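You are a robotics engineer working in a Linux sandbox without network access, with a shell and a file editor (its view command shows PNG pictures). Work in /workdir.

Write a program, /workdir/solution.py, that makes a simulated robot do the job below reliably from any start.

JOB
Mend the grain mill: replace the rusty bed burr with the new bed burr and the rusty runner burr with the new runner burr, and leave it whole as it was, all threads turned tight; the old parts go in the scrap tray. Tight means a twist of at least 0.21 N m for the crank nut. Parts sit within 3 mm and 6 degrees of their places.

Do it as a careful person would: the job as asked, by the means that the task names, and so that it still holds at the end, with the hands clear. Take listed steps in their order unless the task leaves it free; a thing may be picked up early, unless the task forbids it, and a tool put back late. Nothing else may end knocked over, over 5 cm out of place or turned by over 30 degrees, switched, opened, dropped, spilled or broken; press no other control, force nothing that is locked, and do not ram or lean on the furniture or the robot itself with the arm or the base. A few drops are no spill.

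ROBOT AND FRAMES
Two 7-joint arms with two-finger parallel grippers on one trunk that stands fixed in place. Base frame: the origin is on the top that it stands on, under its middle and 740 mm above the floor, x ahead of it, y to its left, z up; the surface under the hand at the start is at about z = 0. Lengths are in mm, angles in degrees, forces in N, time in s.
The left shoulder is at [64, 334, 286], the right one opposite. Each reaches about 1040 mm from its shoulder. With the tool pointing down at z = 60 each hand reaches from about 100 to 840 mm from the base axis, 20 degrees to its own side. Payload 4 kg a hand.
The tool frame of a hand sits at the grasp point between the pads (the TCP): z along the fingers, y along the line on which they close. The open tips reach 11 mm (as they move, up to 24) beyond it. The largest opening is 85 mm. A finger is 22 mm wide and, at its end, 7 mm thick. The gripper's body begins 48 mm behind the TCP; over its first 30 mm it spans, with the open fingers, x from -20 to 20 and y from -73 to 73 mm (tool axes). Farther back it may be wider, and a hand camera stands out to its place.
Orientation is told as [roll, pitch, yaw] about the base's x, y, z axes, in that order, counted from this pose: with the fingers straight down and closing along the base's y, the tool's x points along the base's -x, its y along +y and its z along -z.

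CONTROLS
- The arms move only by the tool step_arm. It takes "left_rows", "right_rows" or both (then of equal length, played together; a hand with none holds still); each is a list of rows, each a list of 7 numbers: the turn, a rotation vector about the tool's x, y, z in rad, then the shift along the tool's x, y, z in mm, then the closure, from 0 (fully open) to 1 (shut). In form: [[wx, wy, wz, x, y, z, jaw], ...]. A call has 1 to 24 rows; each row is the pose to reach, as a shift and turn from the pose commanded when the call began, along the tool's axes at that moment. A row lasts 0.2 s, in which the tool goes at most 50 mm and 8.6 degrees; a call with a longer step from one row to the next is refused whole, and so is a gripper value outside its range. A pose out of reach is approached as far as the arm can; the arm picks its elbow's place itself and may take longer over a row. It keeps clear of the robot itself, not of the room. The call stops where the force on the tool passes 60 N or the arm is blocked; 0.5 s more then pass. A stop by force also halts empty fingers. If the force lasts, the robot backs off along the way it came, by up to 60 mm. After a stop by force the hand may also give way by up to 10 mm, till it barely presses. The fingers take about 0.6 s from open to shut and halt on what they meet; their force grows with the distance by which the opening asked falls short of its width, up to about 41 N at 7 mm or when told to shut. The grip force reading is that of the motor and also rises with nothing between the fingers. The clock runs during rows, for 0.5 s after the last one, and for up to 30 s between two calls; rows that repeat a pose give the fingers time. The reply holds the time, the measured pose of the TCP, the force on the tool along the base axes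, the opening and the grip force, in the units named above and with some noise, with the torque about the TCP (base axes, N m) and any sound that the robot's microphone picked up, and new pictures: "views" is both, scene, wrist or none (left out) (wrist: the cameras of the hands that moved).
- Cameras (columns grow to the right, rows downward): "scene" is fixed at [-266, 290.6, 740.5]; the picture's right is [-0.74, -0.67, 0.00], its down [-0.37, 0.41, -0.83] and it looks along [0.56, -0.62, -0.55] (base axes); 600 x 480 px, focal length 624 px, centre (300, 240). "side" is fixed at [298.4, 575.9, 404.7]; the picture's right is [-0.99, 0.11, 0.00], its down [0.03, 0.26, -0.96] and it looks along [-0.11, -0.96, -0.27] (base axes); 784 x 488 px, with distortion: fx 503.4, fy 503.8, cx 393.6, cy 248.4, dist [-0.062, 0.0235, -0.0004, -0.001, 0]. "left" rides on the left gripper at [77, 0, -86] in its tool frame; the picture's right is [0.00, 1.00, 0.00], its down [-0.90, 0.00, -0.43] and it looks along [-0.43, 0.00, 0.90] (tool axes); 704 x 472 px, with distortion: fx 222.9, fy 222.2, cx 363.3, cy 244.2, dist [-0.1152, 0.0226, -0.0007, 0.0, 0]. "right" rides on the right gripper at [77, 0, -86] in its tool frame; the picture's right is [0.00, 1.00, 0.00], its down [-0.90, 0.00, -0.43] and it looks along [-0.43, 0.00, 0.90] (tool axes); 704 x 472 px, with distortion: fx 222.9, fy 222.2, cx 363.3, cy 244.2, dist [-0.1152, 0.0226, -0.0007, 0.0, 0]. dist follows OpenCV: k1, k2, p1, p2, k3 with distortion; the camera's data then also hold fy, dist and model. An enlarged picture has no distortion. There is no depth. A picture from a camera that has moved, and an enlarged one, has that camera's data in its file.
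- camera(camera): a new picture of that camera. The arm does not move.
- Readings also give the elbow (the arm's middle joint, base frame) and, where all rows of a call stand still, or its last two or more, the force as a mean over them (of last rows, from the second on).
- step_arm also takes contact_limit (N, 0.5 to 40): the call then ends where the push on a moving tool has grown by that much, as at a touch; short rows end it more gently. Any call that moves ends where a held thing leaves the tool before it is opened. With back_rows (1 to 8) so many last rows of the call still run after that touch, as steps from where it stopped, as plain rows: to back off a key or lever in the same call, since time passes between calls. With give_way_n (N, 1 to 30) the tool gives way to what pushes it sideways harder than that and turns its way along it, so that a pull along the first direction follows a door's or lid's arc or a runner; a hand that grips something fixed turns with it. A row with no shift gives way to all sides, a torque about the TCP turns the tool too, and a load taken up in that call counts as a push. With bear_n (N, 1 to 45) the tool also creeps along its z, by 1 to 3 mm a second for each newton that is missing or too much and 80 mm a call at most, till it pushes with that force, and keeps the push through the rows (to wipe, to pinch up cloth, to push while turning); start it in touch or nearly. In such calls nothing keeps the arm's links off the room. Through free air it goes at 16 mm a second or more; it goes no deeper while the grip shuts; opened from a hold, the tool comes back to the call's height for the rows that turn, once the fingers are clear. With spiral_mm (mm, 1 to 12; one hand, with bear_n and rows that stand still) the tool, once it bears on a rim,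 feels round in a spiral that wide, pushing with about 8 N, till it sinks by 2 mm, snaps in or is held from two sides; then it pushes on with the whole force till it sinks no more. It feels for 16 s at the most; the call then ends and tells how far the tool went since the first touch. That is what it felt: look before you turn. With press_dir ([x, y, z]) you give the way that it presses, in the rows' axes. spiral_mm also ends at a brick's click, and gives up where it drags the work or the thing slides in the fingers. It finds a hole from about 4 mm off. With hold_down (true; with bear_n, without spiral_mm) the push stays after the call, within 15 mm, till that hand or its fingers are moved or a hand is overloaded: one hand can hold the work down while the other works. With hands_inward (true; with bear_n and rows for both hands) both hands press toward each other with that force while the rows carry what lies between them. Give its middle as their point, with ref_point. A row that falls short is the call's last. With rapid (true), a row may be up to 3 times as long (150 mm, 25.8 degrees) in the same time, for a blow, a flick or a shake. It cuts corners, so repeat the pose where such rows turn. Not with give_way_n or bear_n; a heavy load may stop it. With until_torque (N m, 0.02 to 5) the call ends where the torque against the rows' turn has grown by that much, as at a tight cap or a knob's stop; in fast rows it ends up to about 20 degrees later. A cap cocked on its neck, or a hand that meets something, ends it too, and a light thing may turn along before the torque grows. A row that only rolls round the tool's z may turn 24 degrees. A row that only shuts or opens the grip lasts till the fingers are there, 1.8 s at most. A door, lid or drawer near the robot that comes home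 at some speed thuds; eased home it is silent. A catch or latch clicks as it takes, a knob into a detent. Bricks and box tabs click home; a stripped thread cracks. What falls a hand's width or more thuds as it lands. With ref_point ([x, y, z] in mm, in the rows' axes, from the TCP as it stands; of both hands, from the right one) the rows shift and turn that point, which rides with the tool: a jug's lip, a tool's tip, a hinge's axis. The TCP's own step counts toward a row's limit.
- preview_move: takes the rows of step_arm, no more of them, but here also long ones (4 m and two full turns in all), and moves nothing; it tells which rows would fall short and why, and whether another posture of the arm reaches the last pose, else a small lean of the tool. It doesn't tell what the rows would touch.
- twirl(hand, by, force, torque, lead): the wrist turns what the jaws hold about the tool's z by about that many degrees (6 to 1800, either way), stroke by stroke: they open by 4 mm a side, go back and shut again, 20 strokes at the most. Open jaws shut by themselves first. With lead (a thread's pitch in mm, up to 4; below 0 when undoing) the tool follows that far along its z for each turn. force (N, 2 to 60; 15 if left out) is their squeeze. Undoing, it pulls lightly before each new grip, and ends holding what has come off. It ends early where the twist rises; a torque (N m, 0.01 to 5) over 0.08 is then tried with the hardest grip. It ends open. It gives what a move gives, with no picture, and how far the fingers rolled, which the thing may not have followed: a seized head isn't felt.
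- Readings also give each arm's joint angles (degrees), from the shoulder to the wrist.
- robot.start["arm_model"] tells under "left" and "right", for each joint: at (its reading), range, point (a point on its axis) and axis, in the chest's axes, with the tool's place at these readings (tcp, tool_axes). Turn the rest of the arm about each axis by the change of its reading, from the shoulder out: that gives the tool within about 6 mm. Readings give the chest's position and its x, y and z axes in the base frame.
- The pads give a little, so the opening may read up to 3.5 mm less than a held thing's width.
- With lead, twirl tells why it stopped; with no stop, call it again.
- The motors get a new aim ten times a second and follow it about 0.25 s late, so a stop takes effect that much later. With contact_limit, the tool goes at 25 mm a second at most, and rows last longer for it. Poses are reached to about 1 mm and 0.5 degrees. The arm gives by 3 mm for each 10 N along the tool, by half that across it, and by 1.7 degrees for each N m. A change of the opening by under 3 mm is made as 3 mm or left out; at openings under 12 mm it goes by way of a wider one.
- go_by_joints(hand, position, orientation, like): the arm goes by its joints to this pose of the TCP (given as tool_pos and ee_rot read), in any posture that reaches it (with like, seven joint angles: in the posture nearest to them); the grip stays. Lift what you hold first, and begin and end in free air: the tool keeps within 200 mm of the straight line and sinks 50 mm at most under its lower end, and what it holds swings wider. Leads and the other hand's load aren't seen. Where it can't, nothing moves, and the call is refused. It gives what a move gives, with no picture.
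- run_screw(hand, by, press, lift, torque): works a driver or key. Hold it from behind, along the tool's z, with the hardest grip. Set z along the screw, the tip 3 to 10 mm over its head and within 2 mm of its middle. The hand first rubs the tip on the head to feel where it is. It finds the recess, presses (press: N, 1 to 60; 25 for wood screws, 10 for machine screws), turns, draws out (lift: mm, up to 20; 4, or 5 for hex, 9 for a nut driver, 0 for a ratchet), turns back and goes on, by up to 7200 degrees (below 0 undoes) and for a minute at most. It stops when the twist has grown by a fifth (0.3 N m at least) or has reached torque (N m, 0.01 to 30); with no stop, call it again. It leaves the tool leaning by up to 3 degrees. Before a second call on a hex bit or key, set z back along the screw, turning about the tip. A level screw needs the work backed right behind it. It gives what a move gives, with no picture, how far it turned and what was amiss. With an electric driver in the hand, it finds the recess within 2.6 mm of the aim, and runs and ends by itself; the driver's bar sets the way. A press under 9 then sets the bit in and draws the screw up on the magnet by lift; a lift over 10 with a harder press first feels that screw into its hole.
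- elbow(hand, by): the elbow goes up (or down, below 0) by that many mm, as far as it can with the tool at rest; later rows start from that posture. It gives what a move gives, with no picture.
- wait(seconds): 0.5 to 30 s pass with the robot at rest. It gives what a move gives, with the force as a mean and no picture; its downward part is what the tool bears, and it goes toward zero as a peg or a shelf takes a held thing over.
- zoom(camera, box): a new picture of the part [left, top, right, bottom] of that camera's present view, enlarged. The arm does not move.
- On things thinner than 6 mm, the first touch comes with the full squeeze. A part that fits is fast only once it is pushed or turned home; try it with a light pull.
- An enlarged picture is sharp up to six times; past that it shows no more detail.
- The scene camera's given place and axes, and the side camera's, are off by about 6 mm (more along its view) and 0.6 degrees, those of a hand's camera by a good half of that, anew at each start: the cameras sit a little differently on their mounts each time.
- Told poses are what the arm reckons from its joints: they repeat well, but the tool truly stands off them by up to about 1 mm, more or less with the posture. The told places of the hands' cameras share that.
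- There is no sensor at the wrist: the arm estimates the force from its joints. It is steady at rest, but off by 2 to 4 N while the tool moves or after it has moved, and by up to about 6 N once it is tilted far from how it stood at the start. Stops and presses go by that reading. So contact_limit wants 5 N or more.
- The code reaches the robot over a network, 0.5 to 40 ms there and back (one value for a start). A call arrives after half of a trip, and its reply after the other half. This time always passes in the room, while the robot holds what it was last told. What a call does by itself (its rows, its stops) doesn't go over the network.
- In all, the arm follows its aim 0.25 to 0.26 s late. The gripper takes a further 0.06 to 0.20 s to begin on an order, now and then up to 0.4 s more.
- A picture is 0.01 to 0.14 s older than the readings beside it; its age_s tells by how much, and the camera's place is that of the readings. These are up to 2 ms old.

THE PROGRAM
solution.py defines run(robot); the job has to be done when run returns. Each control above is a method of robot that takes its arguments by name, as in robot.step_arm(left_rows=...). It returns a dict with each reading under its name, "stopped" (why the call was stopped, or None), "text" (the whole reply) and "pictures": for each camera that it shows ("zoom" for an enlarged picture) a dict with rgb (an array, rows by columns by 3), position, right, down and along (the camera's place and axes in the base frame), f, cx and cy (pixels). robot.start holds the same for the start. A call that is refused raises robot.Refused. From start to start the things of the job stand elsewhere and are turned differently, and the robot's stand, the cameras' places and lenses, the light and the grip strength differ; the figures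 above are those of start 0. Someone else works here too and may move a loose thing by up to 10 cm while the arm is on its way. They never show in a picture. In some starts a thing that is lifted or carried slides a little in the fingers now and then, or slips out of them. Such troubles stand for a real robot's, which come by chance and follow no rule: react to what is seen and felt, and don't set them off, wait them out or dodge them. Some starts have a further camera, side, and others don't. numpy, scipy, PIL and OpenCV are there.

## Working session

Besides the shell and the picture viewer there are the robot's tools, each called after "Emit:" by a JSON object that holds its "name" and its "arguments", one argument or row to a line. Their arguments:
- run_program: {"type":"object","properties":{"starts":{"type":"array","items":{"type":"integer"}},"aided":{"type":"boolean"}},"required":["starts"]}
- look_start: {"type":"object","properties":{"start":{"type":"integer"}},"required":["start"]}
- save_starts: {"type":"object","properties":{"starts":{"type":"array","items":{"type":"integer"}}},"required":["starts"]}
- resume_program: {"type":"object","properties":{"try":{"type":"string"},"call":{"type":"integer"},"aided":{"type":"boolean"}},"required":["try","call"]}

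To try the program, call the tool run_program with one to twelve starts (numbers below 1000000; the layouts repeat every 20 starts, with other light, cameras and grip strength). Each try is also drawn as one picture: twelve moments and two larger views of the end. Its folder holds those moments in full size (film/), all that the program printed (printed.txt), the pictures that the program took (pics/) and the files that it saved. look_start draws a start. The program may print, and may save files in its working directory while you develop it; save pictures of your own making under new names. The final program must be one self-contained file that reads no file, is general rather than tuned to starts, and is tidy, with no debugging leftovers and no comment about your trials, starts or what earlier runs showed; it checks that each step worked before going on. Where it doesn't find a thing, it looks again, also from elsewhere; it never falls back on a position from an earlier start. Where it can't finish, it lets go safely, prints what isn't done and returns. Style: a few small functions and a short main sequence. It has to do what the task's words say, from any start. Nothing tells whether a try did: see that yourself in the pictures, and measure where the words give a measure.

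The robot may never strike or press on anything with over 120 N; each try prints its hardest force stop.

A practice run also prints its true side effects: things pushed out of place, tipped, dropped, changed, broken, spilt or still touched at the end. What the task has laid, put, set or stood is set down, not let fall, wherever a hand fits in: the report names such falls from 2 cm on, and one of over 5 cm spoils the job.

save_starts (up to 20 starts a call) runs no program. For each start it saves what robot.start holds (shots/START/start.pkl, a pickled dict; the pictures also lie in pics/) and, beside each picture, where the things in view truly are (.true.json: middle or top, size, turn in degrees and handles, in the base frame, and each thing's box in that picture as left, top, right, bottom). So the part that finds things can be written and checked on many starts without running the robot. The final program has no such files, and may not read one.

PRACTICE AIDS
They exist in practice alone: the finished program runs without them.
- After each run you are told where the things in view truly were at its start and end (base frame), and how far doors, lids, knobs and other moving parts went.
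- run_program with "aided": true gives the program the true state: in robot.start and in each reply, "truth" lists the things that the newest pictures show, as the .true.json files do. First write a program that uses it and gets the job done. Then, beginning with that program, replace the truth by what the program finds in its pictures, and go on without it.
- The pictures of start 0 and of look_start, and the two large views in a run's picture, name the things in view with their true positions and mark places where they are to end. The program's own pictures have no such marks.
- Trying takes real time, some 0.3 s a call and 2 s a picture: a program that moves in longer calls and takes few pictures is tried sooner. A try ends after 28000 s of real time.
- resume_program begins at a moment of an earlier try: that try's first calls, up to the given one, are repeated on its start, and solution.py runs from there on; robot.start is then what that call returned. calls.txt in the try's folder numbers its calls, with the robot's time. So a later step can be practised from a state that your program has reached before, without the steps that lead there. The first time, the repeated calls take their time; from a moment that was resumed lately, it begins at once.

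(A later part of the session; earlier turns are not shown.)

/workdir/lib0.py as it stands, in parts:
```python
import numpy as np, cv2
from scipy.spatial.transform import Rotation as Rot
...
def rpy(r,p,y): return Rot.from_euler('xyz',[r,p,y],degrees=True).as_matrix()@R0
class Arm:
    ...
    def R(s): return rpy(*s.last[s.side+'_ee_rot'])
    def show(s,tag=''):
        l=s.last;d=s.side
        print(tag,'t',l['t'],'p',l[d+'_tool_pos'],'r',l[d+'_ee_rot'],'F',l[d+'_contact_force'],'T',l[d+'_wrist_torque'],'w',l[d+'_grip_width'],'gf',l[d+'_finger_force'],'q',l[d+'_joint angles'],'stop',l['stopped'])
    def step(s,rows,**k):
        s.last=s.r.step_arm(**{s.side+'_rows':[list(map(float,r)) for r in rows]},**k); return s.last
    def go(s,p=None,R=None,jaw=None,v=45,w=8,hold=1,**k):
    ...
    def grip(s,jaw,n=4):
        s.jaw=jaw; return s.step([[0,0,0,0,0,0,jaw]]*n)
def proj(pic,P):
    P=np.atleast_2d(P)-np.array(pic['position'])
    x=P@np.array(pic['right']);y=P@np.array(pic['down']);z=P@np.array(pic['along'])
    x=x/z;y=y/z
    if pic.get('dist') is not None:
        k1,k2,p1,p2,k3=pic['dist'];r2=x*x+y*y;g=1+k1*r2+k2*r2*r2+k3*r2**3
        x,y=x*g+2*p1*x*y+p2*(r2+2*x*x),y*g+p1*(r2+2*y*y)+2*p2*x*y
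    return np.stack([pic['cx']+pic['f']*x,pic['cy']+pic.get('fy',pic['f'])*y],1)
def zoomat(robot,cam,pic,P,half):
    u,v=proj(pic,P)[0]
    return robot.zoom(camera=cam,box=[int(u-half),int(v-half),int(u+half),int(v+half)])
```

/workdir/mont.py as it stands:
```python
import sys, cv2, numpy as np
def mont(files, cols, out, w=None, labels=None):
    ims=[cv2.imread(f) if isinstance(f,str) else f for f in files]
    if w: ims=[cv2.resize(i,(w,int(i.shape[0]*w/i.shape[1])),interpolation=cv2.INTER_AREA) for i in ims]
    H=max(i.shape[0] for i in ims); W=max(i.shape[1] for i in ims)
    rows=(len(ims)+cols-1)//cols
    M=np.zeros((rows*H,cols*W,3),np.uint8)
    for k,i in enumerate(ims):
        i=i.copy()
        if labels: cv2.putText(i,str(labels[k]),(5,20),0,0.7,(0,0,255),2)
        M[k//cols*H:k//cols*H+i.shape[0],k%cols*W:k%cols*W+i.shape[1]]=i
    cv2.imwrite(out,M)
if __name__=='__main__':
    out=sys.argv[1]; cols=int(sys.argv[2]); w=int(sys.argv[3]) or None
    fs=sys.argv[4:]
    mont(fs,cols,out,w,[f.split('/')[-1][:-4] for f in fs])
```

View /workdir/tmp/a.png

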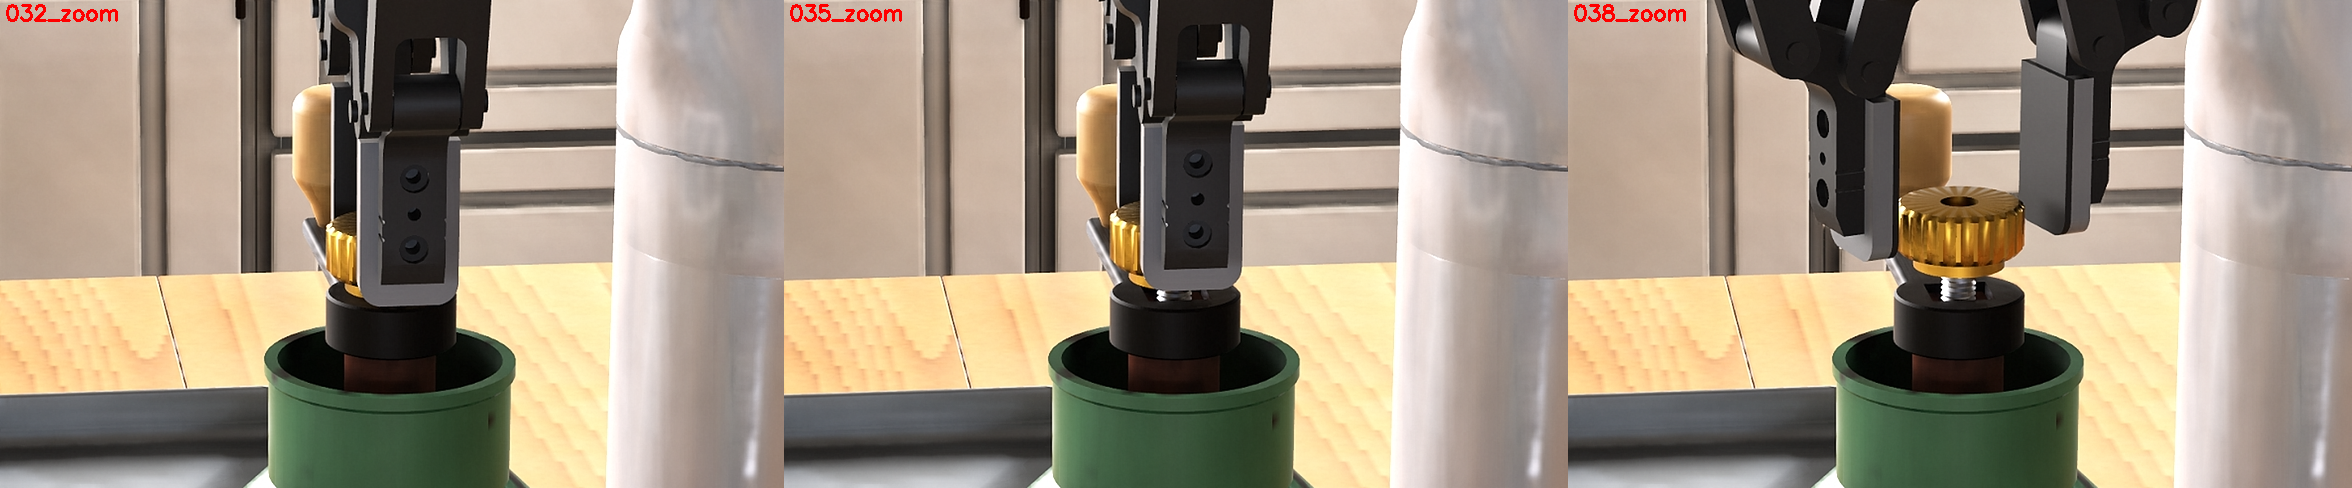

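```bash
cd /workdir; cat >> lib0.py <<'E'
def tr(r):
    for t in r.get('truth',[]):
        if t and 'centre' in t and t['name'] not in('mill leaflet','scrap tray','votive candle'): print('    ',t['name'],t['centre'],t['yaw'],t['tilt'])
def extra(r):
    print('   |',' | '.join(l for l in r['text'].split('\n') if not l.startswith(('left_','right_','chest','t:'))))
E
cat > ex3.py <<'E'
def run(robot):
    L=Arm(robot,'left'); Rr=Arm(robot,'right')
    side=robot.camera(camera='side')['pictures']['side']
    for k in range(3):
        r=robot.twirl(hand='left',by=-1080,force=20,lead=-1.25); L.last=r; L.show(); extra(r); print([k for k in r if not k.startswith(('left_','right_'))])
        r=zoomat(robot,'side',side,[190,-180,185],35); tr(r)
        if L.last['left_finger_force']>5: break
E
cat lib0.py ex3.py > solution.py
```

```text
(no output)
```

Emit:
{"name": "resume_program", "arguments": {
  "try": "003_start0",
  "call": 29,
  "aided": true
}}

```text
start 0: the program ran to its end; ended at 431 s after 7 calls; force stops 0; side effects: none; picture: runs/004_start0/film.png
truly, at the start (base frame, mm): new bed burr middle [305.0, -182.0, 6.0], turned -132.0 degrees; new runner burr middle [311.0, -84.0, 34.0], turned -96.0 degrees; mill hopper middle [190.0, -180.0, 120.0], turned -90.0 degrees; mill crank middle [190.0, -221.0, 182.0], turned -90.0 degrees; crank nut middle [190.0, -180.0, 181.0], turned -90.0 degrees; rusty runner burr middle [190.0, -180.0, 138.0], turned -90.0 degrees; scrap tray top [230.0, -470.0, 4.0], turned -90.0 degrees; mill leaflet middle [475.0, -85.0, 133.0], turned -85.0 degrees; scrap tray middle [230.0, -470.0, 11.0], turned -90.0 degrees
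truly, at the end (base frame, mm): new bed burr middle [305.0, -182.0, 6.0], turned -132.0 degrees; new runner burr middle [311.0, -84.0, 34.0], turned -96.0 degrees; mill hopper middle [190.0, -180.0, 120.0], turned -90.0 degrees; mill crank middle [191.0, -221.0, 182.0], turned -89.0 degrees; crank nut middle [190.0, -180.0, 189.0], turned 7.0 degrees; rusty runner burr middle [190.0, -180.0, 138.0], turned -90.0 degrees; scrap tray top [230.0, -470.0, 4.0], turned -90.0 degrees; mill leaflet middle [475.0, -85.0, 133.0], turned -85.0 degrees; scrap tray middle [230.0, -470.0, 11.0], turned -90.0 degrees; votive candle middle [320.0, 100.0, 20.0], turned 101.0 degrees
 t 287.8 p [189.0, -180.1, 211.7] r [0.5, -0.3, -147.4] F [2.5, -0.6, -0.4] T [0.0, 0.29, -0.06] w 42.8 gf 0.1 q [81.8, 33.3, 10.5, 78.7, -6.3, 68.0, -103.2] stop it turns too hard, or the strokes slip, at about 0.58 N m
   | fingers rolled: -418.0 | strokes: 7 | stopped: it turns too hard, or the strokes slip, at about 0.58 N m
['stopped', 'text', 't', 'chest position', 'chest axes', 'fingers rolled', 'strokes', 'truth', 'pictures']
     new bed burr [305.0, -182.0, 6.0] -132.0 0
     new runner burr [311.0, -84.0, 34.0] -96.0 0
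     mill hopper [190.0, -180.0, 120.0] -90.0 0
     mill crank [191.0, -221.0, 182.0] -89.0 1
     crank nut [190.0, -180.0, 189.0] 2.0 0
     rusty runner burr [190.0, -180.0, 138.0] -90.0 0
 t 352.7 p [190.3, -180.1, 213.4] r [0.8, 0.0, -78.5] F [1.4, -1.1, -0.9] T [0.17, 0.05, 0.01] w 44.1 gf 0.0 q [89.7, 34.6, 23.7, 78.2, -13.2, 70.0, -166.8] stop None
   | fingers rolled: -611.0 | strokes: 5
['stopped', 'text', 't', 'chest position', 'chest axes', 'fingers rolled', 'strokes', 'truth', 'pictures']
     new bed burr [305.0, -182.0, 6.0] -132.0 0
     new runner burr [311.0, -84.0, 34.0] -96.0 0
     mill hopper [190.0, -180.0, 120.0] -90.0 0
     mill crank [191.0, -221.0, 182.0] -89.0 1
     crank nut [190.0, -180.0, 189.0] 7.0 0
     rusty runner burr [190.0, -180.0, 138.0] -90.0 0
 t 431.1 p [189.9, -179.5, 215.4] r [0.7, -0.2, -69.5] F [1.0, -1.6, -0.1] T [0.25, 0.05, 0.05] w 43.1 gf 0.0 q [93.8, 35.2, 31.1, 78.4, -17.6, 71.0, -172.3] stop None
   | fingers rolled: -731.0 | strokes: 6
['stopped', 'text', 't', 'chest position', 'chest axes', 'fingers rolled', 'strokes', 'truth', 'pictures']
     new bed burr [305.0, -182.0, 6.0] -132.0 0
     new runner burr [311.0, -84.0, 34.0] -96.0 0
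     mill hopper [190.0, -180.0, 120.0] -90.0 0
     mill crank [191.0, -221.0, 182.0] -89.0 1
     crank nut [190.0, -180.0, 189.0] 7.0 0
     rusty runner burr [190.0, -180.0, 138.0] -90.0 0
```

```bash
cd /workdir; ls runs; d=$(ls -d runs/* | tail -1); cat $d/printed.txt | cut -c1-260; python3 mont.py tmp/a.png 3 500 $d/pics/*zoom.png
```

```text
002_start0
003_start0
004_start0
 t 287.8 p [189.0, -180.1, 211.7] r [0.5, -0.3, -147.4] F [2.5, -0.6, -0.4] T [0.0, 0.29, -0.06] w 42.8 gf 0.1 q [81.8, 33.3, 10.5, 78.7, -6.3, 68.0, -103.2] stop it turns too hard, or the strokes slip, at about 0.58 N m
   | fingers rolled: -418.0 | strokes: 7 | stopped: it turns too hard, or the strokes slip, at about 0.58 N m
['stopped', 'text', 't', 'chest position', 'chest axes', 'fingers rolled', 'strokes', 'truth', 'pictures']
     new bed burr [305.0, -182.0, 6.0] -132.0 0
     new runner burr [311.0, -84.0, 34.0] -96.0 0
     mill hopper [190.0, -180.0, 120.0] -90.0 0
     mill crank [191.0, -221.0, 182.0] -89.0 1
     crank nut [190.0, -180.0, 189.0] 2.0 0
     rusty runner burr [190.0, -180.0, 138.0] -90.0 0
 t 352.7 p [190.3, -180.1, 213.4] r [0.8, 0.0, -78.5] F [1.4, -1.1, -0.9] T [0.17, 0.05, 0.01] w 44.1 gf 0.0 q [89.7, 34.6, 23.7, 78.2, -13.2, 70.0, -166.8] stop None
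   | fingers rolled: -611.0 | strokes: 5
['stopped', 'text', 't', 'chest position', 'chest axes', 'fingers rolled', 'strokes', 'truth', 'pictures']
     new bed burr [305.0, -182.0, 6.0] -132.0 0
     new runner burr [311.0, -84.0, 34.0] -96.0 0
     mill hopper [190.0, -180.0, 120.0] -90.0 0
     mill crank [191.0, -221.0, 182.0] -89.0 1
     crank nut [190.0, -180.0, 189.0] 7.0 0
     rusty runner burr [190.0, -180.0, 138.0] -90.0 0
 t 431.1 p [189.9, -179.5, 215.4] r [0.7, -0.2, -69.5] F [1.0, -1.6, -0.1] T [0.25, 0.05, 0.05] w 43.1 gf 0.0 q [93.8, 35.2, 31.1, 78.4, -17.6, 71.0, -172.3] stop None
   | fingers rolled: -731.0 | strokes: 6
['stopped', 'text', 't', 'chest position', 'chest axes', 'fingers rolled', 'strokes', 'truth', 'pictures']
     new bed burr [305.0, -182.0, 6.0] -132.0 0
     new runner burr [311.0, -84.0, 34.0] -96.0 0
     mill hopper [190.0, -180.0, 120.0] -90.0 0
     mill crank [191.0, -221.0, 182.0] -89.0 1
     crank nut [190.0, -180.0, 189.0] 7.0 0
     rusty runner burr [190.0, -180.0, 138.0] -90.0 0
```

View /workdir/tmp/a.png

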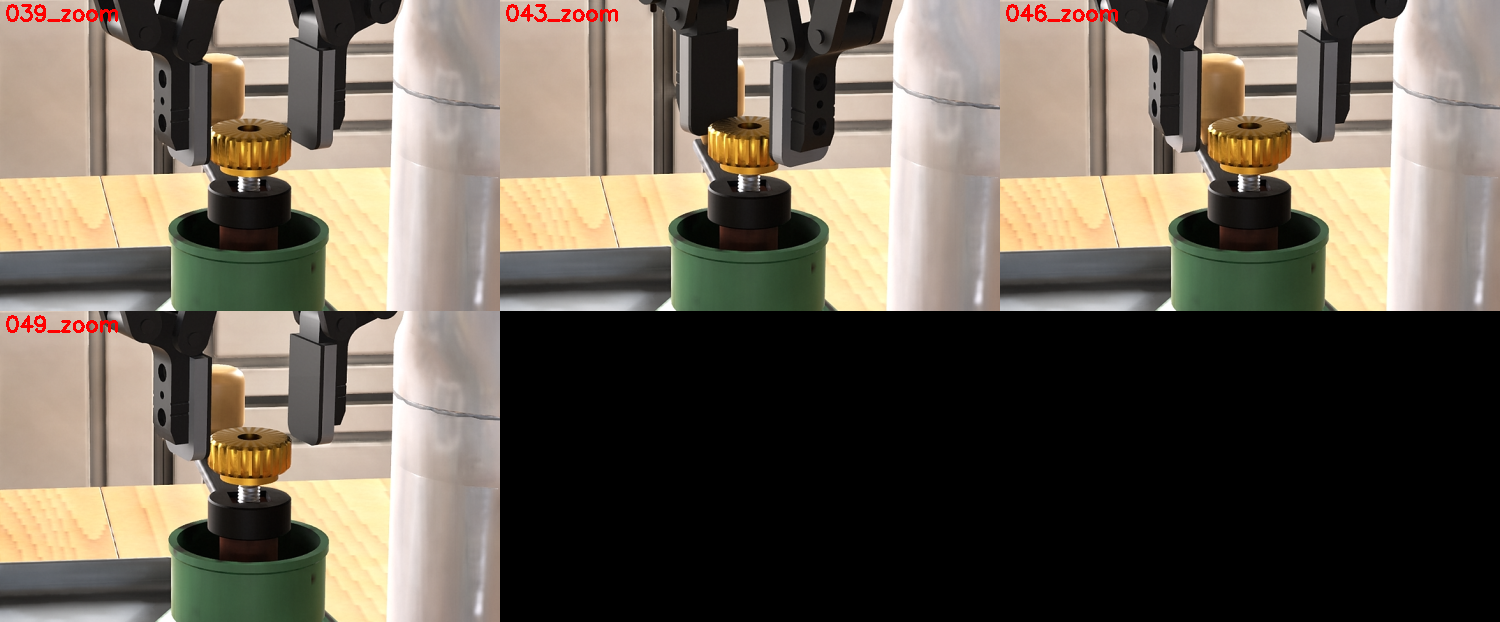

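```bash
cd /workdir; ls -la --time-style=full-iso runs/003_start0 runs/004_start0 runs/004_start0/pics | head -50; cat runs/004_start0/calls.txt | tail -9
```

```text
runs/003_start0:
total 1656
drwxr-xr-x 4 agent agent    4096 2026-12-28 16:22:23.176254336 +0000 .
drwxr-xr-x 5 agent agent    4096 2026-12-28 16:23:57.452258312 +0000 ..
-rw-r--r-- 1 agent agent     518 1970-01-01 00:00:00.000000000 +0000 calls.txt
drwxr-xr-x 2 agent agent    4096 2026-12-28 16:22:23.140254334 +0000 film
-rw-r--r-- 1 agent agent 1657620 1970-01-01 00:00:00.000000000 +0000 film.png
drwxr-xr-x 2 agent agent    4096 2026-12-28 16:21:31.921721675 +0000 pics
-rw-r--r-- 1 agent agent    8411 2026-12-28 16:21:31.956252175 +0000 printed.txt
-rw-r--r-- 1 agent agent    3520 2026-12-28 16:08:38.220487401 +0000 solution.py

runs/004_start0:
total 1696
drwxr-xr-x 4 agent agent    4096 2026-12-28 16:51:37.880328346 +0000 .
drwxr-xr-x 5 agent agent    4096 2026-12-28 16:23:57.452258312 +0000 ..
-rw-r--r-- 1 agent agent     635 1970-01-01 00:00:00.000000000 +0000 calls.txt
drwxr-xr-x 2 agent agent    4096 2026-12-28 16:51:37.872328346 +0000 film
-rw-r--r-- 1 agent agent 1706825 1970-01-01 00:00:00.000000000 +0000 film.png
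drwxr-xr-x 2 agent agent    4096 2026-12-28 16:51:10.562846517 +0000 pics
-rw-r--r-- 1 agent agent    1942 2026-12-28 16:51:10.576327195 +0000 printed.txt
-rw-r--r-- 1 agent agent    2897 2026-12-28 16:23:57.457652790 +0000 solution.py

runs/004_start0/pics:
total 2316
drwxr-xr-x 2 agent agent   4096 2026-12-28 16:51:10.562846517 +0000 .
drwxr-xr-x 4 agent agent   4096 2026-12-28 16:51:37.880328346 +0000 ..
-rw-r--r-- 1 agent agent    195 1970-01-01 00:00:00.000000000 +0000 039_zoom.json
-rw-r--r-- 1 agent agent 445302 1970-01-01 00:00:00.000000000 +0000 039_zoom.png
-rw-r--r-- 1 agent agent    272 1970-01-01 00:00:00.000000000 +0000 040_side.json
-rw-r--r-- 1 agent agent 558966 1970-01-01 00:00:00.000000000 +0000 040_side.png
-rw-r--r-- 1 agent agent    195 1970-01-01 00:00:00.000000000 +0000 043_zoom.json
-rw-r--r-- 1 agent agent 440509 1970-01-01 00:00:00.000000000 +0000 043_zoom.png
-rw-r--r-- 1 agent agent    195 1970-01-01 00:00:00.000000000 +0000 046_zoom.json
-rw-r--r-- 1 agent agent 445212 1970-01-01 00:00:00.000000000 +0000 046_zoom.png
-rw-r--r-- 1 agent agent    195 1970-01-01 00:00:00.000000000 +0000 049_zoom.json
-rw-r--r-- 1 agent agent 444523 1970-01-01 00:00:00.000000000 +0000 049_zoom.png
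28 219.7 s twirl
29 219.7 s zoom
30 219.8 s camera
31 287.8 s twirl
32 287.8 s zoom
33 352.7 s twirl
34 352.7 s zoom
35 431.1 s twirl
36 431.1 s zoom
```

```bash
cd /workdir; python3 - <<'E'
s=open('lib0.py').read()
s=s.replace("import numpy as np, cv2","import numpy as np, cv2, time\nT0=time.time()")
s=s.replace("print(tag,'t',l['t'],","print(tag,'[%.0f]'%(time.time()-T0),'t',l['t'],")
s=s.replace("'q',l[d+'_joint angles'],'stop',l['stopped'])","'q7',l[d+'_joint angles'][6],(l['stopped'] or ''),flush=True)")
s=s.replace("def proj(","""    def roll(s,deg,dz=0,hold=1,per=24,**k):
        n=int(np.ceil(abs(deg)/per))
        rows=[[0,0,np.radians(deg)*i/n,0,0,dz*i/n,s.jaw] for i in range(1,n+1)]
        return s.step(rows+[rows[-1]]*hold,**k)
def proj(""",1)
open('lib0.py','w').write(s)
E
cat > ex4.py <<'E'
def run(robot):
    L=Arm(robot,'left'); Rr=Arm(robot,'right')
    side=dict(position=[298.4, 575.9, 404.7],right=[-0.994, 0.1096, 0.0],down=[0.0291, 0.2635, -0.9642],along=[-0.1057, -0.9584, -0.2651],f=503.4,cx=393.6,cy=248.4)
    L.show('start')
    L.roll(170); L.show('back')
    L.roll(160); L.show('back')
    L.go([190,-179.8,208],rpy(0,0,L.last['left_ee_rot'][2])); L.show('centre')
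    L.grip(0.72,3); L.show('grip')
    for k in range(2):
        L.roll(-160,-0.55); L.show('roll'); extra(L.last)
    L.step([[0,0,0,0,0,-2,L.jaw]]*2); L.show('pull')
    L.step([[0,0,0,0,0,2,L.jaw]]*2); L.show('unpull')
    r=zoomat(robot,'side',side,[190,-180,185],25); tr(r)
    L.grip(0.55,1); L.show('open')
    L.roll(200); L.show('back')
    L.grip(0.72,1); L.show('grip')
    for k in range(4):
        L.roll(-45,-0.16); L.show('roll'); extra(L.last)
        L.step([[0,0,0,0,0,-3,L.jaw]]*2); L.show('pull')
        r=zoomat(robot,'side',side,[190,-180,185],25); tr(r)
        L.step([[0,0,0,0,0,3,L.jaw]]*2); L.show('unpull')
E
cat lib0.py ex4.py > solution.py
```

```text
(no output)
```

Emit:
{"name": "resume_program", "arguments": {
  "try": "003_start0",
  "call": 29,
  "aided": true
}}

```text
start 0: the program ran to its end; ended at 254 s after 28 calls; force stops 0; side effects: mill nut is still touched; picture: runs/005_start0/film.png
truly, at the start (base frame, mm): new bed burr middle [305.0, -182.0, 6.0], turned -132.0 degrees; new runner burr middle [311.0, -84.0, 34.0], turned -96.0 degrees; mill hopper middle [190.0, -180.0, 120.0], turned -90.0 degrees; mill crank middle [190.0, -221.0, 182.0], turned -90.0 degrees; crank nut middle [190.0, -180.0, 181.0], turned -90.0 degrees; rusty runner burr middle [190.0, -180.0, 138.0], turned -90.0 degrees; scrap tray top [230.0, -470.0, 4.0], turned -90.0 degrees; mill leaflet middle [475.0, -85.0, 133.0], turned -85.0 degrees; scrap tray middle [230.0, -470.0, 11.0], turned -90.0 degrees
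truly, at the end (base frame, mm): new bed burr middle [305.0, -182.0, 6.0], turned -132.0 degrees; new runner burr middle [311.0, -84.0, 34.0], turned -96.0 degrees; mill hopper middle [190.0, -180.0, 120.0], turned -90.0 degrees; mill crank middle [191.0, -221.0, 182.0], turned -89.0 degrees; crank nut middle [190.0, -180.0, 190.0], turned 145.0 degrees; rusty runner burr middle [190.0, -180.0, 138.0], turned -90.0 degrees; scrap tray top [230.0, -470.0, 4.0], turned -90.0 degrees; mill leaflet middle [475.0, -85.0, 133.0], turned -85.0 degrees; scrap tray middle [230.0, -470.0, 11.0], turned -90.0 degrees; votive candle middle [320.0, 100.0, 20.0], turned 101.0 degrees
k nut [190.0, -180.0, 192.0] 8.0 0
     rusty runner burr [190.0, -180.0, 138.0] -90.0 0
unpull [96] t 244.8 p [190.4, -179.3, 209.0] r [0.0, -0.1, 124.6] F [1.2, 0.3, -0.6] T [0.02, 0.07, -0.04] w 28.9 gf 23.9 q7 -44.9 
roll [102] t 246.1 p [189.8, -179.8, 209.1] r [0.3, 0.0, 169.6] F [1.1, -0.3, -1.1] T [0.08, 0.3, 0.08] w 28.9 gf 23.3 q7 -72.4 
   | left joints allow a turn about the tool's z of: [280.0, -140.0]
pull [106] t 247.0 p [190.5, -179.2, 212.4] r [0.4, 0.0, 169.5] F [-0.1, -1.9, -2.0] T [0.1, 0.15, 0.05] w 28.9 gf 23.6 q7 -72.2 
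     new bed burr [305.0, -182.0, 6.0] -132.0 0
     new runner burr [311.0, -84.0, 34.0] -96.0 0
     mill hopper [190.0, -180.0, 120.0] -90.0 0
     mill crank [191.0, -221.0, 182.0] -89.0 1
     crank nut [191.0, -180.0, 192.0] 53.0 0
     rusty runner burr [190.0, -180.0, 138.0] -90.0 0
unpull [111] t 247.9 p [190.3, -179.5, 209.2] r [0.3, 0.1, 169.5] F [0.3, -0.7, 0.5] T [0.02, 0.08, 0.04] w 28.9 gf 23.3 q7 -72.3 
roll [117] t 249.2 p [189.8, -179.4, 209.4] r [0.1, -0.2, -145.2] F [1.8, -1.9, -0.4] T [0.19, 0.21, 0.04] w 28.9 gf 23.5 q7 -100.8 
   | left joints allow a turn about the tool's z of: [330.0, -90.0]
pull [121] t 250.1 p [189.7, -179.5, 212.0] r [0.1, -0.2, -145.3] F [0.6, -1.3, -2.4] T [0.2, 0.09, -0.01] w 28.9 gf 23.5 q7 -100.7 
     new bed burr [305.0, -182.0, 6.0] -132.0 0
     new runner burr [311.0, -84.0, 34.0] -96.0 0
     mill hopper [190.0, -180.0, 120.0] -90.0 0
     mill crank [191.0, -221.0, 182.0] -89.0 1
     crank nut [190.0, -180.0, 192.0] 100.0 1
     rusty runner burr [190.0, -180.0, 138.0] -90.0 0
unpull [125] t 251.0 p [190.0, -179.5, 209.5] r [0.1, -0.2, -145.3] F [0.2, -0.1, -0.5] T [-0.02, 0.03, 0.08] w 28.9 gf 23.9 q7 -100.7 
roll [132] t 252.3 p [190.0, -179.6, 209.3] r [0.0, -0.2, -100.3] F [1.0, -1.1, -1.5] T [0.15, 0.04, -0.02] w 28.9 gf 24.0 q7 -128.4 
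   | left joints allow a turn about the tool's z of: [360.0, -50.0]
pull [136] t 253.2 p [189.8, -179.4, 212.3] r [-0.1, -0.2, -100.4] F [0.6, -1.3, -2.8] T [0.31, 0.05, -0.01] w 28.9 gf 23.5 q7 -128.4 
     new bed burr [305.0, -182.0, 6.0] -132.0 0
     new runner burr [311.0, -84.0, 34.0] -96.0 0
     mill hopper [190.0, -180.0, 120.0] -90.0 0
     mill crank [191.0, -221.0, 182.0] -89.0 1
     crank nut [190.0, -180.0, 192.0] 145.0 1
     rusty runner burr [190.0, -180.0, 138.0] -90.0 0
unpull [141] t 254.1 p [190.0, -179.3, 209.6] r [0.0, -0.2, -100.4] F [0.6, -1.1, -1.3] T [0.23, 0.07, -0.1] w 28.9 gf 23.2 q7 -128.3
```

```bash
cd /workdir; d=$(ls -d runs/* | tail -1); cat $d/printed.txt | grep -v -E 'new |hopper|rusty' | cut -c1-260; python3 mont.py tmp/a.png 3 500 $d/pics/*zoom.png
```

```text
start [1] t 219.7 p [190.2, -179.1, 210.1] r [0.0, -0.8, -70.4] F [1.5, -1.0, -0.3] T [0.1, 0.13, 0.02] w 42.4 gf 0.1 q7 -171.3 
back [10] t 223.0 p [190.1, -179.3, 210.2] r [0.3, 0.7, 119.6] F [0.1, 0.0, -0.1] T [-0.08, -0.11, 0.07] w 42.4 gf 0.0 q7 -45.5 
back [18] t 226.4 p [189.7, -179.4, 210.1] r [-0.4, -0.6, -40.5] F [1.7, -1.1, -0.9] T [0.15, 0.15, -0.06] w 42.4 gf 0.0 q7 100.1 
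centre [20] t 227.3 p [190.1, -179.2, 207.6] r [-0.3, -0.1, -40.4] F [1.6, -0.3, 0.4] T [-0.04, 0.15, -0.02] w 42.4 gf 0.1 q7 100.3 
grip [27] t 228.8 p [189.9, -179.5, 207.6] r [0.0, -0.1, -40.4] F [0.2, -3.3, 0.5] T [0.06, 0.22, 0.02] w 27.9 gf 20.1 q7 100.3 
roll [39] t 231.5 p [190.6, -180.1, 208.4] r [0.2, 0.3, 119.7] F [2.3, -2.7, -0.4] T [-0.2, 0.19, 0.13] w 27.9 gf 19.8 q7 -2.2 
   | left joints allow a turn about the tool's z of: [230.0, -160.0]
roll [58] t 234.8 p [190.2, -179.3, 208.9] r [0.1, -0.1, -80.4] F [0.6, -0.5, -0.5] T [0.07, 0.06, 0.02] w 27.9 gf 20.1 q7 -142.8 
   | left joints allow a turn about the tool's z of: [360.0, 0.0]
pull [61] t 235.7 p [190.1, -179.1, 210.8] r [0.1, -0.1, -80.5] F [0.4, 0.1, -1.8] T [0.01, -0.03, 0.03] w 27.9 gf 20.3 q7 -142.8 
unpull [65] t 236.6 p [190.4, -179.2, 209.1] r [0.1, -0.1, -80.5] F [0.3, -0.6, -1.8] T [0.03, -0.03, -0.05] w 27.9 gf 19.7 q7 -142.7 
     mill crank [191.0, -221.0, 182.0] -89.0 1
     crank nut [190.0, -180.0, 189.0] -36.0 0
open [69] t 237.6 p [190.4, -179.2, 209.1] r [0.1, -0.1, -80.5] F [0.3, -0.6, -1.2] T [0.06, -0.03, -0.05] w 38.4 gf 0.1 q7 -142.7 
back [78] t 240.8 p [191.1, -179.7, 209.2] r [-0.1, 0.3, 79.5] F [0.5, 0.0, -0.5] T [-0.03, 0.06, -0.02] w 38.4 gf 0.0 q7 -15.6 
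grip [81] t 241.7 p [190.0, -179.2, 208.9] r [-0.1, 0.3, 79.4] F [0.0, -0.6, 0.2] T [0.07, -0.05, -0.01] w 28.9 gf 24.2 q7 -15.7 
roll [87] t 243.0 p [190.3, -179.2, 209.0] r [0.1, -0.1, 124.7] F [-0.4, -0.4, -0.7] T [0.2, 0.09, 0.0] w 28.9 gf 23.6 q7 -45.0 
   | left joints allow a turn about the tool's z of: [240.0, -180.0]
pull [91] t 243.9 p [190.5, -178.9, 211.9] r [0.0, -0.1, 124.6] F [1.0, -0.2, -2.4] T [0.1, 0.04, 0.02] w 28.9 gf 23.9 q7 -44.8 
     mill crank [191.0, -221.0, 182.0] -89.0 1
     crank nut [190.0, -180.0, 192.0] 8.0 0
unpull [96] t 244.8 p [190.4, -179.3, 209.0] r [0.0, -0.1, 124.6] F [1.2, 0.3, -0.6] T [0.02, 0.07, -0.04] w 28.9 gf 23.9 q7 -44.9 
roll [102] t 246.1 p [189.8, -179.8, 209.1] r [0.3, 0.0, 169.6] F [1.1, -0.3, -1.1] T [0.08, 0.3, 0.08] w 28.9 gf 23.3 q7 -72.4 
   | left joints allow a turn about the tool's z of: [280.0, -140.0]
pull [106] t 247.0 p [190.5, -179.2, 212.4] r [0.4, 0.0, 169.5] F [-0.1, -1.9, -2.0] T [0.1, 0.15, 0.05] w 28.9 gf 23.6 q7 -72.2 
     mill crank [191.0, -221.0, 182.0] -89.0 1
     crank nut [191.0, -180.0, 192.0] 53.0 0
unpull [111] t 247.9 p [190.3, -179.5, 209.2] r [0.3, 0.1, 169.5] F [0.3, -0.7, 0.5] T [0.02, 0.08, 0.04] w 28.9 gf 23.3 q7 -72.3 
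roll [117] t 249.2 p [189.8, -179.4, 209.4] r [0.1, -0.2, -145.2] F [1.8, -1.9, -0.4] T [0.19, 0.21, 0.04] w 28.9 gf 23.5 q7 -100.8 
   | left joints allow a turn about the tool's z of: [330.0, -90.0]
pull [121] t 250.1 p [189.7, -179.5, 212.0] r [0.1, -0.2, -145.3] F [0.6, -1.3, -2.4] T [0.2, 0.09, -0.01] w 28.9 gf 23.5 q7 -100.7 
     mill crank [191.0, -221.0, 182.0] -89.0 1
     crank nut [190.0, -180.0, 192.0] 100.0 1
unpull [125] t 251.0 p [190.0, -179.5, 209.5] r [0.1, -0.2, -145.3] F [0.2, -0.1, -0.5] T [-0.02, 0.03, 0.08] w 28.9 gf 23.9 q7 -100.7 
roll [132] t 252.3 p [190.0, -179.6, 209.3] r [0.0, -0.2, -100.3] F [1.0, -1.1, -1.5] T [0.15, 0.04, -0.02] w 28.9 gf 24.0 q7 -128.4 
   | left joints allow a turn about the tool's z of: [360.0, -50.0]
pull [136] t 253.2 p [189.8, -179.4, 212.3] r [-0.1, -0.2, -100.4] F [0.6, -1.3, -2.8] T [0.31, 0.05, -0.01] w 28.9 gf 23.5 q7 -128.4 
     mill crank [191.0, -221.0, 182.0] -89.0 1
     crank nut [190.0, -180.0, 192.0] 145.0 1
unpull [141] t 254.1 p [190.0, -179.3, 209.6] r [0.0, -0.2, -100.4] F [0.6, -1.1, -1.3] T [0.23, 0.07, -0.1] w 28.9 gf 23.2 q7 -128.3 
```

```bash
cd /workdir; cat > viz.py <<'E'
import json, cv2, numpy as np
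from lib0 import proj
def load(path):
    path=path[:-4] if path.endswith('.png') else path
    d=json.load(open(path+'.json'))
    for k in ('position','right','down','along'): d[k]=np.array(d[k])
    d['rgb']=cv2.imread(path+'.png')[:,:,::-1].copy(); return d
def circ(c,r,n=48):
    a=np.linspace(0,2*np.pi,n); return np.array(c)+np.stack([r*np.cos(a),r*np.sin(a),0*a],1)
def rect(c,a,b,yaw=0):
    t=np.radians(yaw);R=np.array([[np.cos(t),-np.sin(t),0],[np.sin(t),np.cos(t),0],[0,0,1]])
    return np.array(c)+np.array([[a,b,0],[-a,b,0],[-a,-b,0],[a,-b,0],[a,b,0]])@R.T/2
def draw(pic,curves,s=1,col=(0,255,255)):
    im=cv2.resize(pic['rgb'][:,:,::-1],None,fx=s,fy=s,interpolation=cv2.INTER_CUBIC)
    for c in curves:
        uv=(proj(pic,c)+0.5)*s-0.5
        cv2.polylines(im,[np.round(uv*16).astype(np.int32)],False,col,1,cv2.LINE_AA,4)
    return im
E
python3 - <<'E'
from viz import *
from mont import mont
C=[circ([0,0,0],45),circ([0,0,45],45),rect([-20,0,100],160,70),np.array([[0,0,100],[-250,0,800]]),circ([60,330,0],46),circ([60,-330,0],46),circ([60,-330,286],46),circ([60,330,286],46)]
ims=[]
for s,c in [(0,'side'),(7,'scene'),(13,'scene'),(9,'scene'),(3,'left'),(12,'scene')]:
    ims.append(draw(load(f'shots/{s}/pics/000_{c}'),C,1))
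mont(ims,3,'tmp/a.png')
E
```

```text
(no output)
```

View /workdir/tmp/a.png

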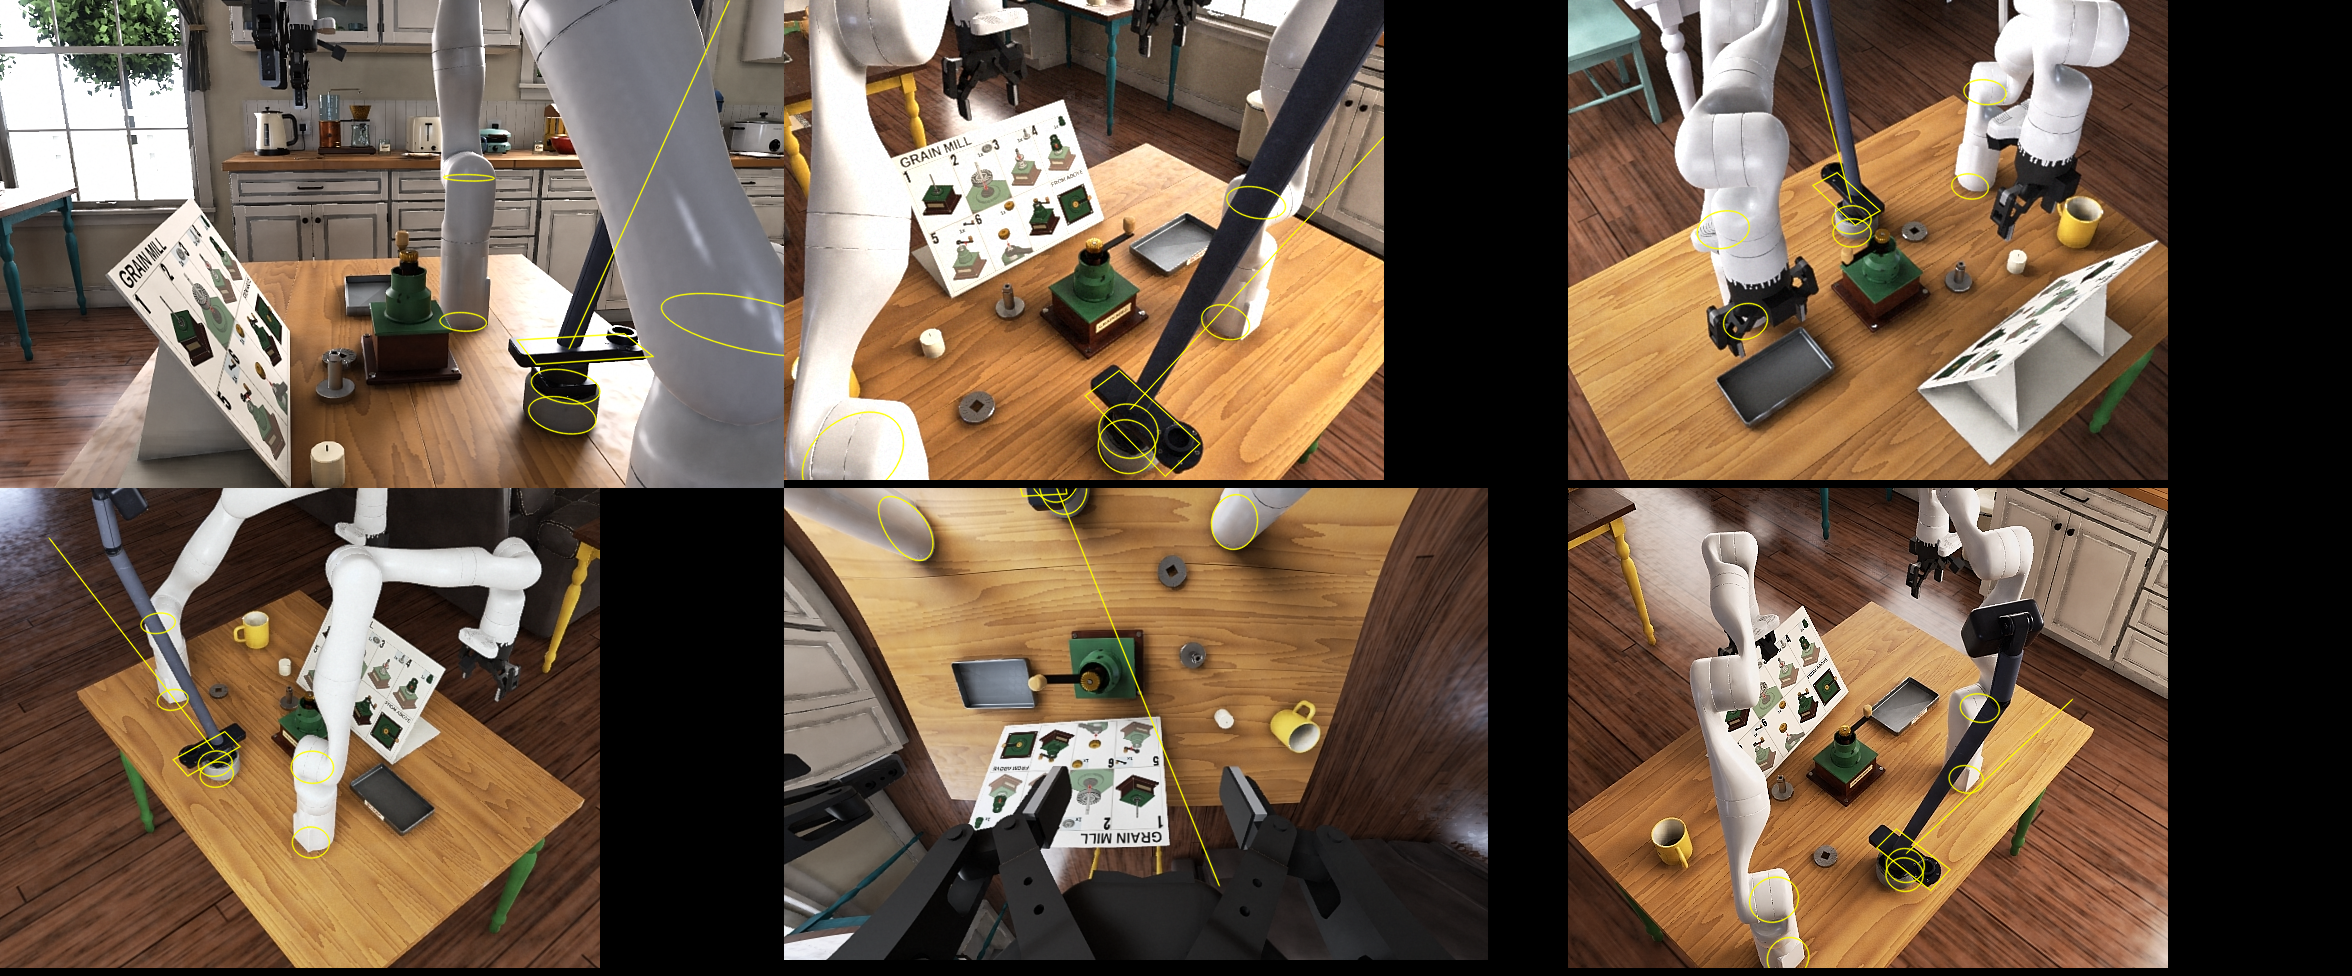

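```bash
cd /workdir; cat > lib1.py <<'E'
import numpy as np, cv2, time
from scipy.spatial.transform import Rotation as Rot
T0=time.time()
R0=np.diag([-1.,1,-1])
def rpy(r,p,y): return Rot.from_euler('xyz',[r,p,y],degrees=True).as_matrix()@R0
def wrap(a,period=360): return (a+period/2)%period-period/2
def ori(h,tilt=0): return rpy(0,tilt,h+180)
def unit(h): return np.array([np.cos(np.radians(h)),np.sin(np.radians(h)),0])
class Arm:
    def __init__(s,robot,side):
        s.r=robot; s.side=side; s.last=robot.start; s.jaw=float(np.clip(1-robot.start[side+'_grip_width']/85,0,1))
        s.sh=np.array([60,330 if side=='left' else -330,286.])
        if robot.start[side+'_finger_force']>8: s.jaw=1.0
        q=s.get('joint angles'); sg=1 if side=='left' else -1
        h=s.get('ee_rot')[2]+180
        s.h=s.az(s.p)-sg*(q[6]+q[4]*np.cos(np.radians(q[5])))
        s.h+=wrap(h-s.h)
    def get(s,k): return s.last[s.side+'_'+k]
    def az(s,p): return np.degrees(np.arctan2(p[1]-s.sh[1],p[0]-s.sh[0]))
    @property
    def p(s): return np.array(s.get('tool_pos'),float)
    @property
    def R(s): return rpy(*s.get('ee_rot'))
    @property
    def F(s): return np.array(s.get('contact_force'),float)
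    def show(s,tag=''):
        print(s.side[0],tag,'[%.0f]'%(time.time()-T0),'t',s.last['t'],'p',s.get('tool_pos'),'r',s.get('ee_rot'),'F',s.get('contact_force'),'T',s.get('wrist_torque'),'w',s.get('grip_width'),'gf',s.get('finger_force'),'q',[int(v) for v in s.get('joint angles')],(s.last['stopped'] or ''),flush=True)
    def sync(s,r):
        s.last=r; s.h+=wrap(s.get('ee_rot')[2]+180-s.h); return r
    def step(s,rows,**k):
        return s.sync(s.r.step_arm(**{s.side+'_rows':[list(map(float,r)) for r in rows]},**k))
    def go(s,p=None,h=None,tilt=None,w=None,v=48,hold=0,wrapit=True,**k):
        p=s.p if p is None else np.array(p,float)
        tilt=s.get('ee_rot')[1] if tilt is None else tilt
        if h is None: h=s.h
        elif wrapit: h=s.az(p)+wrap(h-s.az(p))
        if w is not None: s.jaw=1-w/85
        while True:
            p0,Ra,h0,t0=s.p,s.R,s.h,s.get('ee_rot')[1]
            n=max(1,int(np.ceil(np.linalg.norm(p-p0)/v)),int(np.ceil(np.hypot(h-h0,tilt-t0)/8)))
            m=min(n,24-hold)
            rows=[[*Rot.from_matrix(Ra.T@ori(h0+(h-h0)*i/n,t0+(tilt-t0)*i/n)).as_rotvec(),*(Ra.T@(p-p0)*i/n),s.jaw] for i in range(1,m+1)]
            s.h=h0+(h-h0)*m/n
            s.step(rows+[rows[-1]]*hold,**k)
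            if m==n or s.last['stopped']: return s.last
    def fine(s,p,h=None,tilt=None,**k):
        s.go(p,h,tilt,**k)
        for i in range(2):
            if np.linalg.norm(s.p-p)>0.6: s.go(p,h,tilt,wrapit=k.get('wrapit',True))
    def grip(s,w,n=1):
        s.jaw=1-w/85; return s.step([[0,0,0,0,0,0,s.jaw]]*n)
    def roll(s,deg,dz=0,hold=0,per=24,**k):
        n=int(np.ceil(abs(deg)/per))
        rows=[[0,0,np.radians(deg)*i/n,0,0,dz*i/n,s.jaw] for i in range(1,n+1)]
        s.h-=deg
        return s.step(rows+[rows[-1]]*hold,**k)
    def cam(s):
        R=s.R
        return dict(position=s.p+R@[77,0,-86],right=R@[0,1,0],down=R@[-.902,0,-.432],along=R@[-.432,0,.902],f=222.9,fy=222.2,cx=363.3,cy=244.2,dist=[-0.1152,0.0226,-0.0007,0,0])
    def zoom(s,P,r,tag=''):
        c=s.cam(); uv=proj(c,np.array(P)+r*np.array([[1,0,0],[-1,0,0],[0,1,0],[0,-1,0],[0,0,1],[0,0,-1]]))
        a=np.maximum(uv.min(0),0); b=np.minimum(uv.max(0),[703,471])
        z=s.r.zoom(camera=s.side,box=[int(a[0]),int(a[1]),int(b[0]),int(b[1])])
        print('ZOOM',tag,s.side,z['pictures']['zoom']['position'].tolist(),z.get(s.side+'_tool_pos'),s.get('tool_pos'),s.get('ee_rot'),flush=True)
        return z
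def proj(pic,P):
    P=np.atleast_2d(P)-np.array(pic['position'])
    x=P@np.array(pic['right']);y=P@np.array(pic['down']);z=P@np.array(pic['along'])
    x=x/z;y=y/z
    if pic.get('dist') is not None:
        k1,k2,p1,p2,k3=pic['dist'];r2=x*x+y*y;g=1+k1*r2+k2*r2*r2+k3*r2**3
        x,y=x*g+2*p1*x*y+p2*(r2+2*x*x),y*g+p1*(r2+2*y*y)+2*p2*x*y
    return np.stack([pic['cx']+pic['f']*x,pic['cy']+pic.get('fy',pic['f'])*y],1)
def zoomat(robot,cam,pic,P,half):
    u,v=proj(pic,P)[0]
    return robot.zoom(camera=cam,box=[int(u-half),int(v-half),int(u+half),int(v+half)])
def tr(r,only=''):
    for t in r.get('truth',[]):
        if t and 'centre' in t and t['name'] not in('mill leaflet','scrap tray','votive candle') and only in t['name']: print('    ',t['name'],t['centre'],t['yaw'],t['tilt'])
def truth(r): return {t['name']:t for t in r['truth'] if 'centre' in t}
def extra(r):
    print('   |',' | '.join(l for l in r['text'].split('\n') if not l.startswith(('left_','right_','chest','t:'))))
E
cat > ex5.py <<'E'
def run(robot):
    L=Arm(robot,'left'); Rr=Arm(robot,'right'); T=truth(robot.start)
    M=np.array(T['crank nut']['centre'])*[1,1,0]; Z=np.array([0,0,1.])
    obs=[(M,130),(M+[40,-290,0],130),(M+[130,280,0],50),(np.zeros(3),130)]+[(np.array(T[n]['centre'])*[1,1,0],60) for n in('new bed burr','new runner burr')]
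    def spot(r):
        c=[np.array([x,y,0.]) for x in range(100,int(M[0])+60,10) for y in range(-200,300,10)]
        c=[p for p in c if 290<np.linalg.norm((p-L.sh)[:2])<600]
        b=max(c,key=lambda p:min(min(np.linalg.norm(p-o)-q for o,q in obs),r+30)-0.01*np.linalg.norm(p-M)); obs.append((b,r+20)); print('spot',b); return b
    sh,sc,sn=spot(45),spot(55),spot(20)
    Rr.go([280,-600,400],Rr.h,0,wrapit=False); Rr.show('park')
    az=L.az(M)
    N=M+189*Z
    for h,z,off in [(az+160,300,0),(az+160,235,0),(az+70,235,30),(az-20,290,-40),(az-20,235,0),(az-110,235,30),(az-160,235,0)]:
        L.go(M+z*Z+off*unit(h),h,0,w=60,hold=1); L.show('view'); L.zoom(N,25,'cal')
    L.fine(M+201*Z,az-165,0,w=42); L.show('at nut'); L.zoom(N,25,'nut')
    for k in range(7):
        L.grip(0 if k==0 else 23); L.show('grip')
        L.roll(-330,-1.146); L.show('undo')
        if k==6: break
        L.grip(40); 
        L.roll(330,rapid=(k==1),per=24); L.show('back')
        L.fine(M+(201+1.146*(k+1))*Z,az-165,0)
    L.grip(0)
    L.go(L.p+4*Z,v=4); L.show('pull')
    L.go(L.p+30*Z); L.show('up'); tr(L.zoom(L.p-18*Z,30,'nut held'),'nut')
    L.go(sn+235*Z,L.az(sn)+60); L.go(sn+40*Z); L.go(sn+22*Z,v=3,contact_limit=5); L.show('nut down'); L.grip(50); L.go(sn+90*Z); tr(L.zoom(sn+15*Z,30,'nut on table'),'nut'); L.go(sn+240*Z)
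    # crank by its bar
    G=M+[0,-36,0]
    L.go(G+240*Z,90,0,w=45); L.show('over crank'); tr(L.zoom(M+174*Z+[0,-30,0],65,'crank'),'crank')
    L.fine(G+186*Z,90,0); L.grip(0); L.show('crank gripped'); L.zoom(M+174*Z,35,'crank gripped')
    L.go(L.p+35*Z,v=8); L.show('up'); tr(L.zoom(M+200*Z,35,'crank held'),'crank')
    L.go(sc+225*Z); L.go(sc+40*Z); L.go(sc+15*Z,v=3,contact_limit=5); L.show('crank down'); L.grip(45); L.go(sc+90*Z);  tr(L.zoom(sc+15*Z,70,'crank on table'),'crank'); L.go(sc+240*Z)
    L.go(M+240*Z,az,0,w=80); L.show('over hopper'); L.zoom(M+165*Z,45,'hopper')
    L.fine(M+160*Z,az,0); L.grip(0); L.show('hopper gripped'); L.zoom(M+158*Z,45,'hopper gripped')
    L.go(L.p+125*Z,v=20); L.show('up'); tr(L.zoom(L.p-20*Z,55,'hopper held'),'hopper')
    L.go(sh+285*Z); L.go(sh+90*Z); L.go(sh+70*Z,v=3,contact_limit=5); L.show('hopper down'); L.grip(80); L.go(sh+170*Z); tr(L.zoom(sh+60*Z,60,'hopper on table'),'hopper'); L.go(sh+240*Z)
    L.go(M+240*Z,az,0,w=80); L.show('over runner'); tr(L.zoom(M+150*Z,60,'runner'))
    zoomat(robot,'side',robot.start['pictures']['side'],M+130*Z,50)
E
cat lib1.py ex5.py > solution.py
```

```text
(no output)
```

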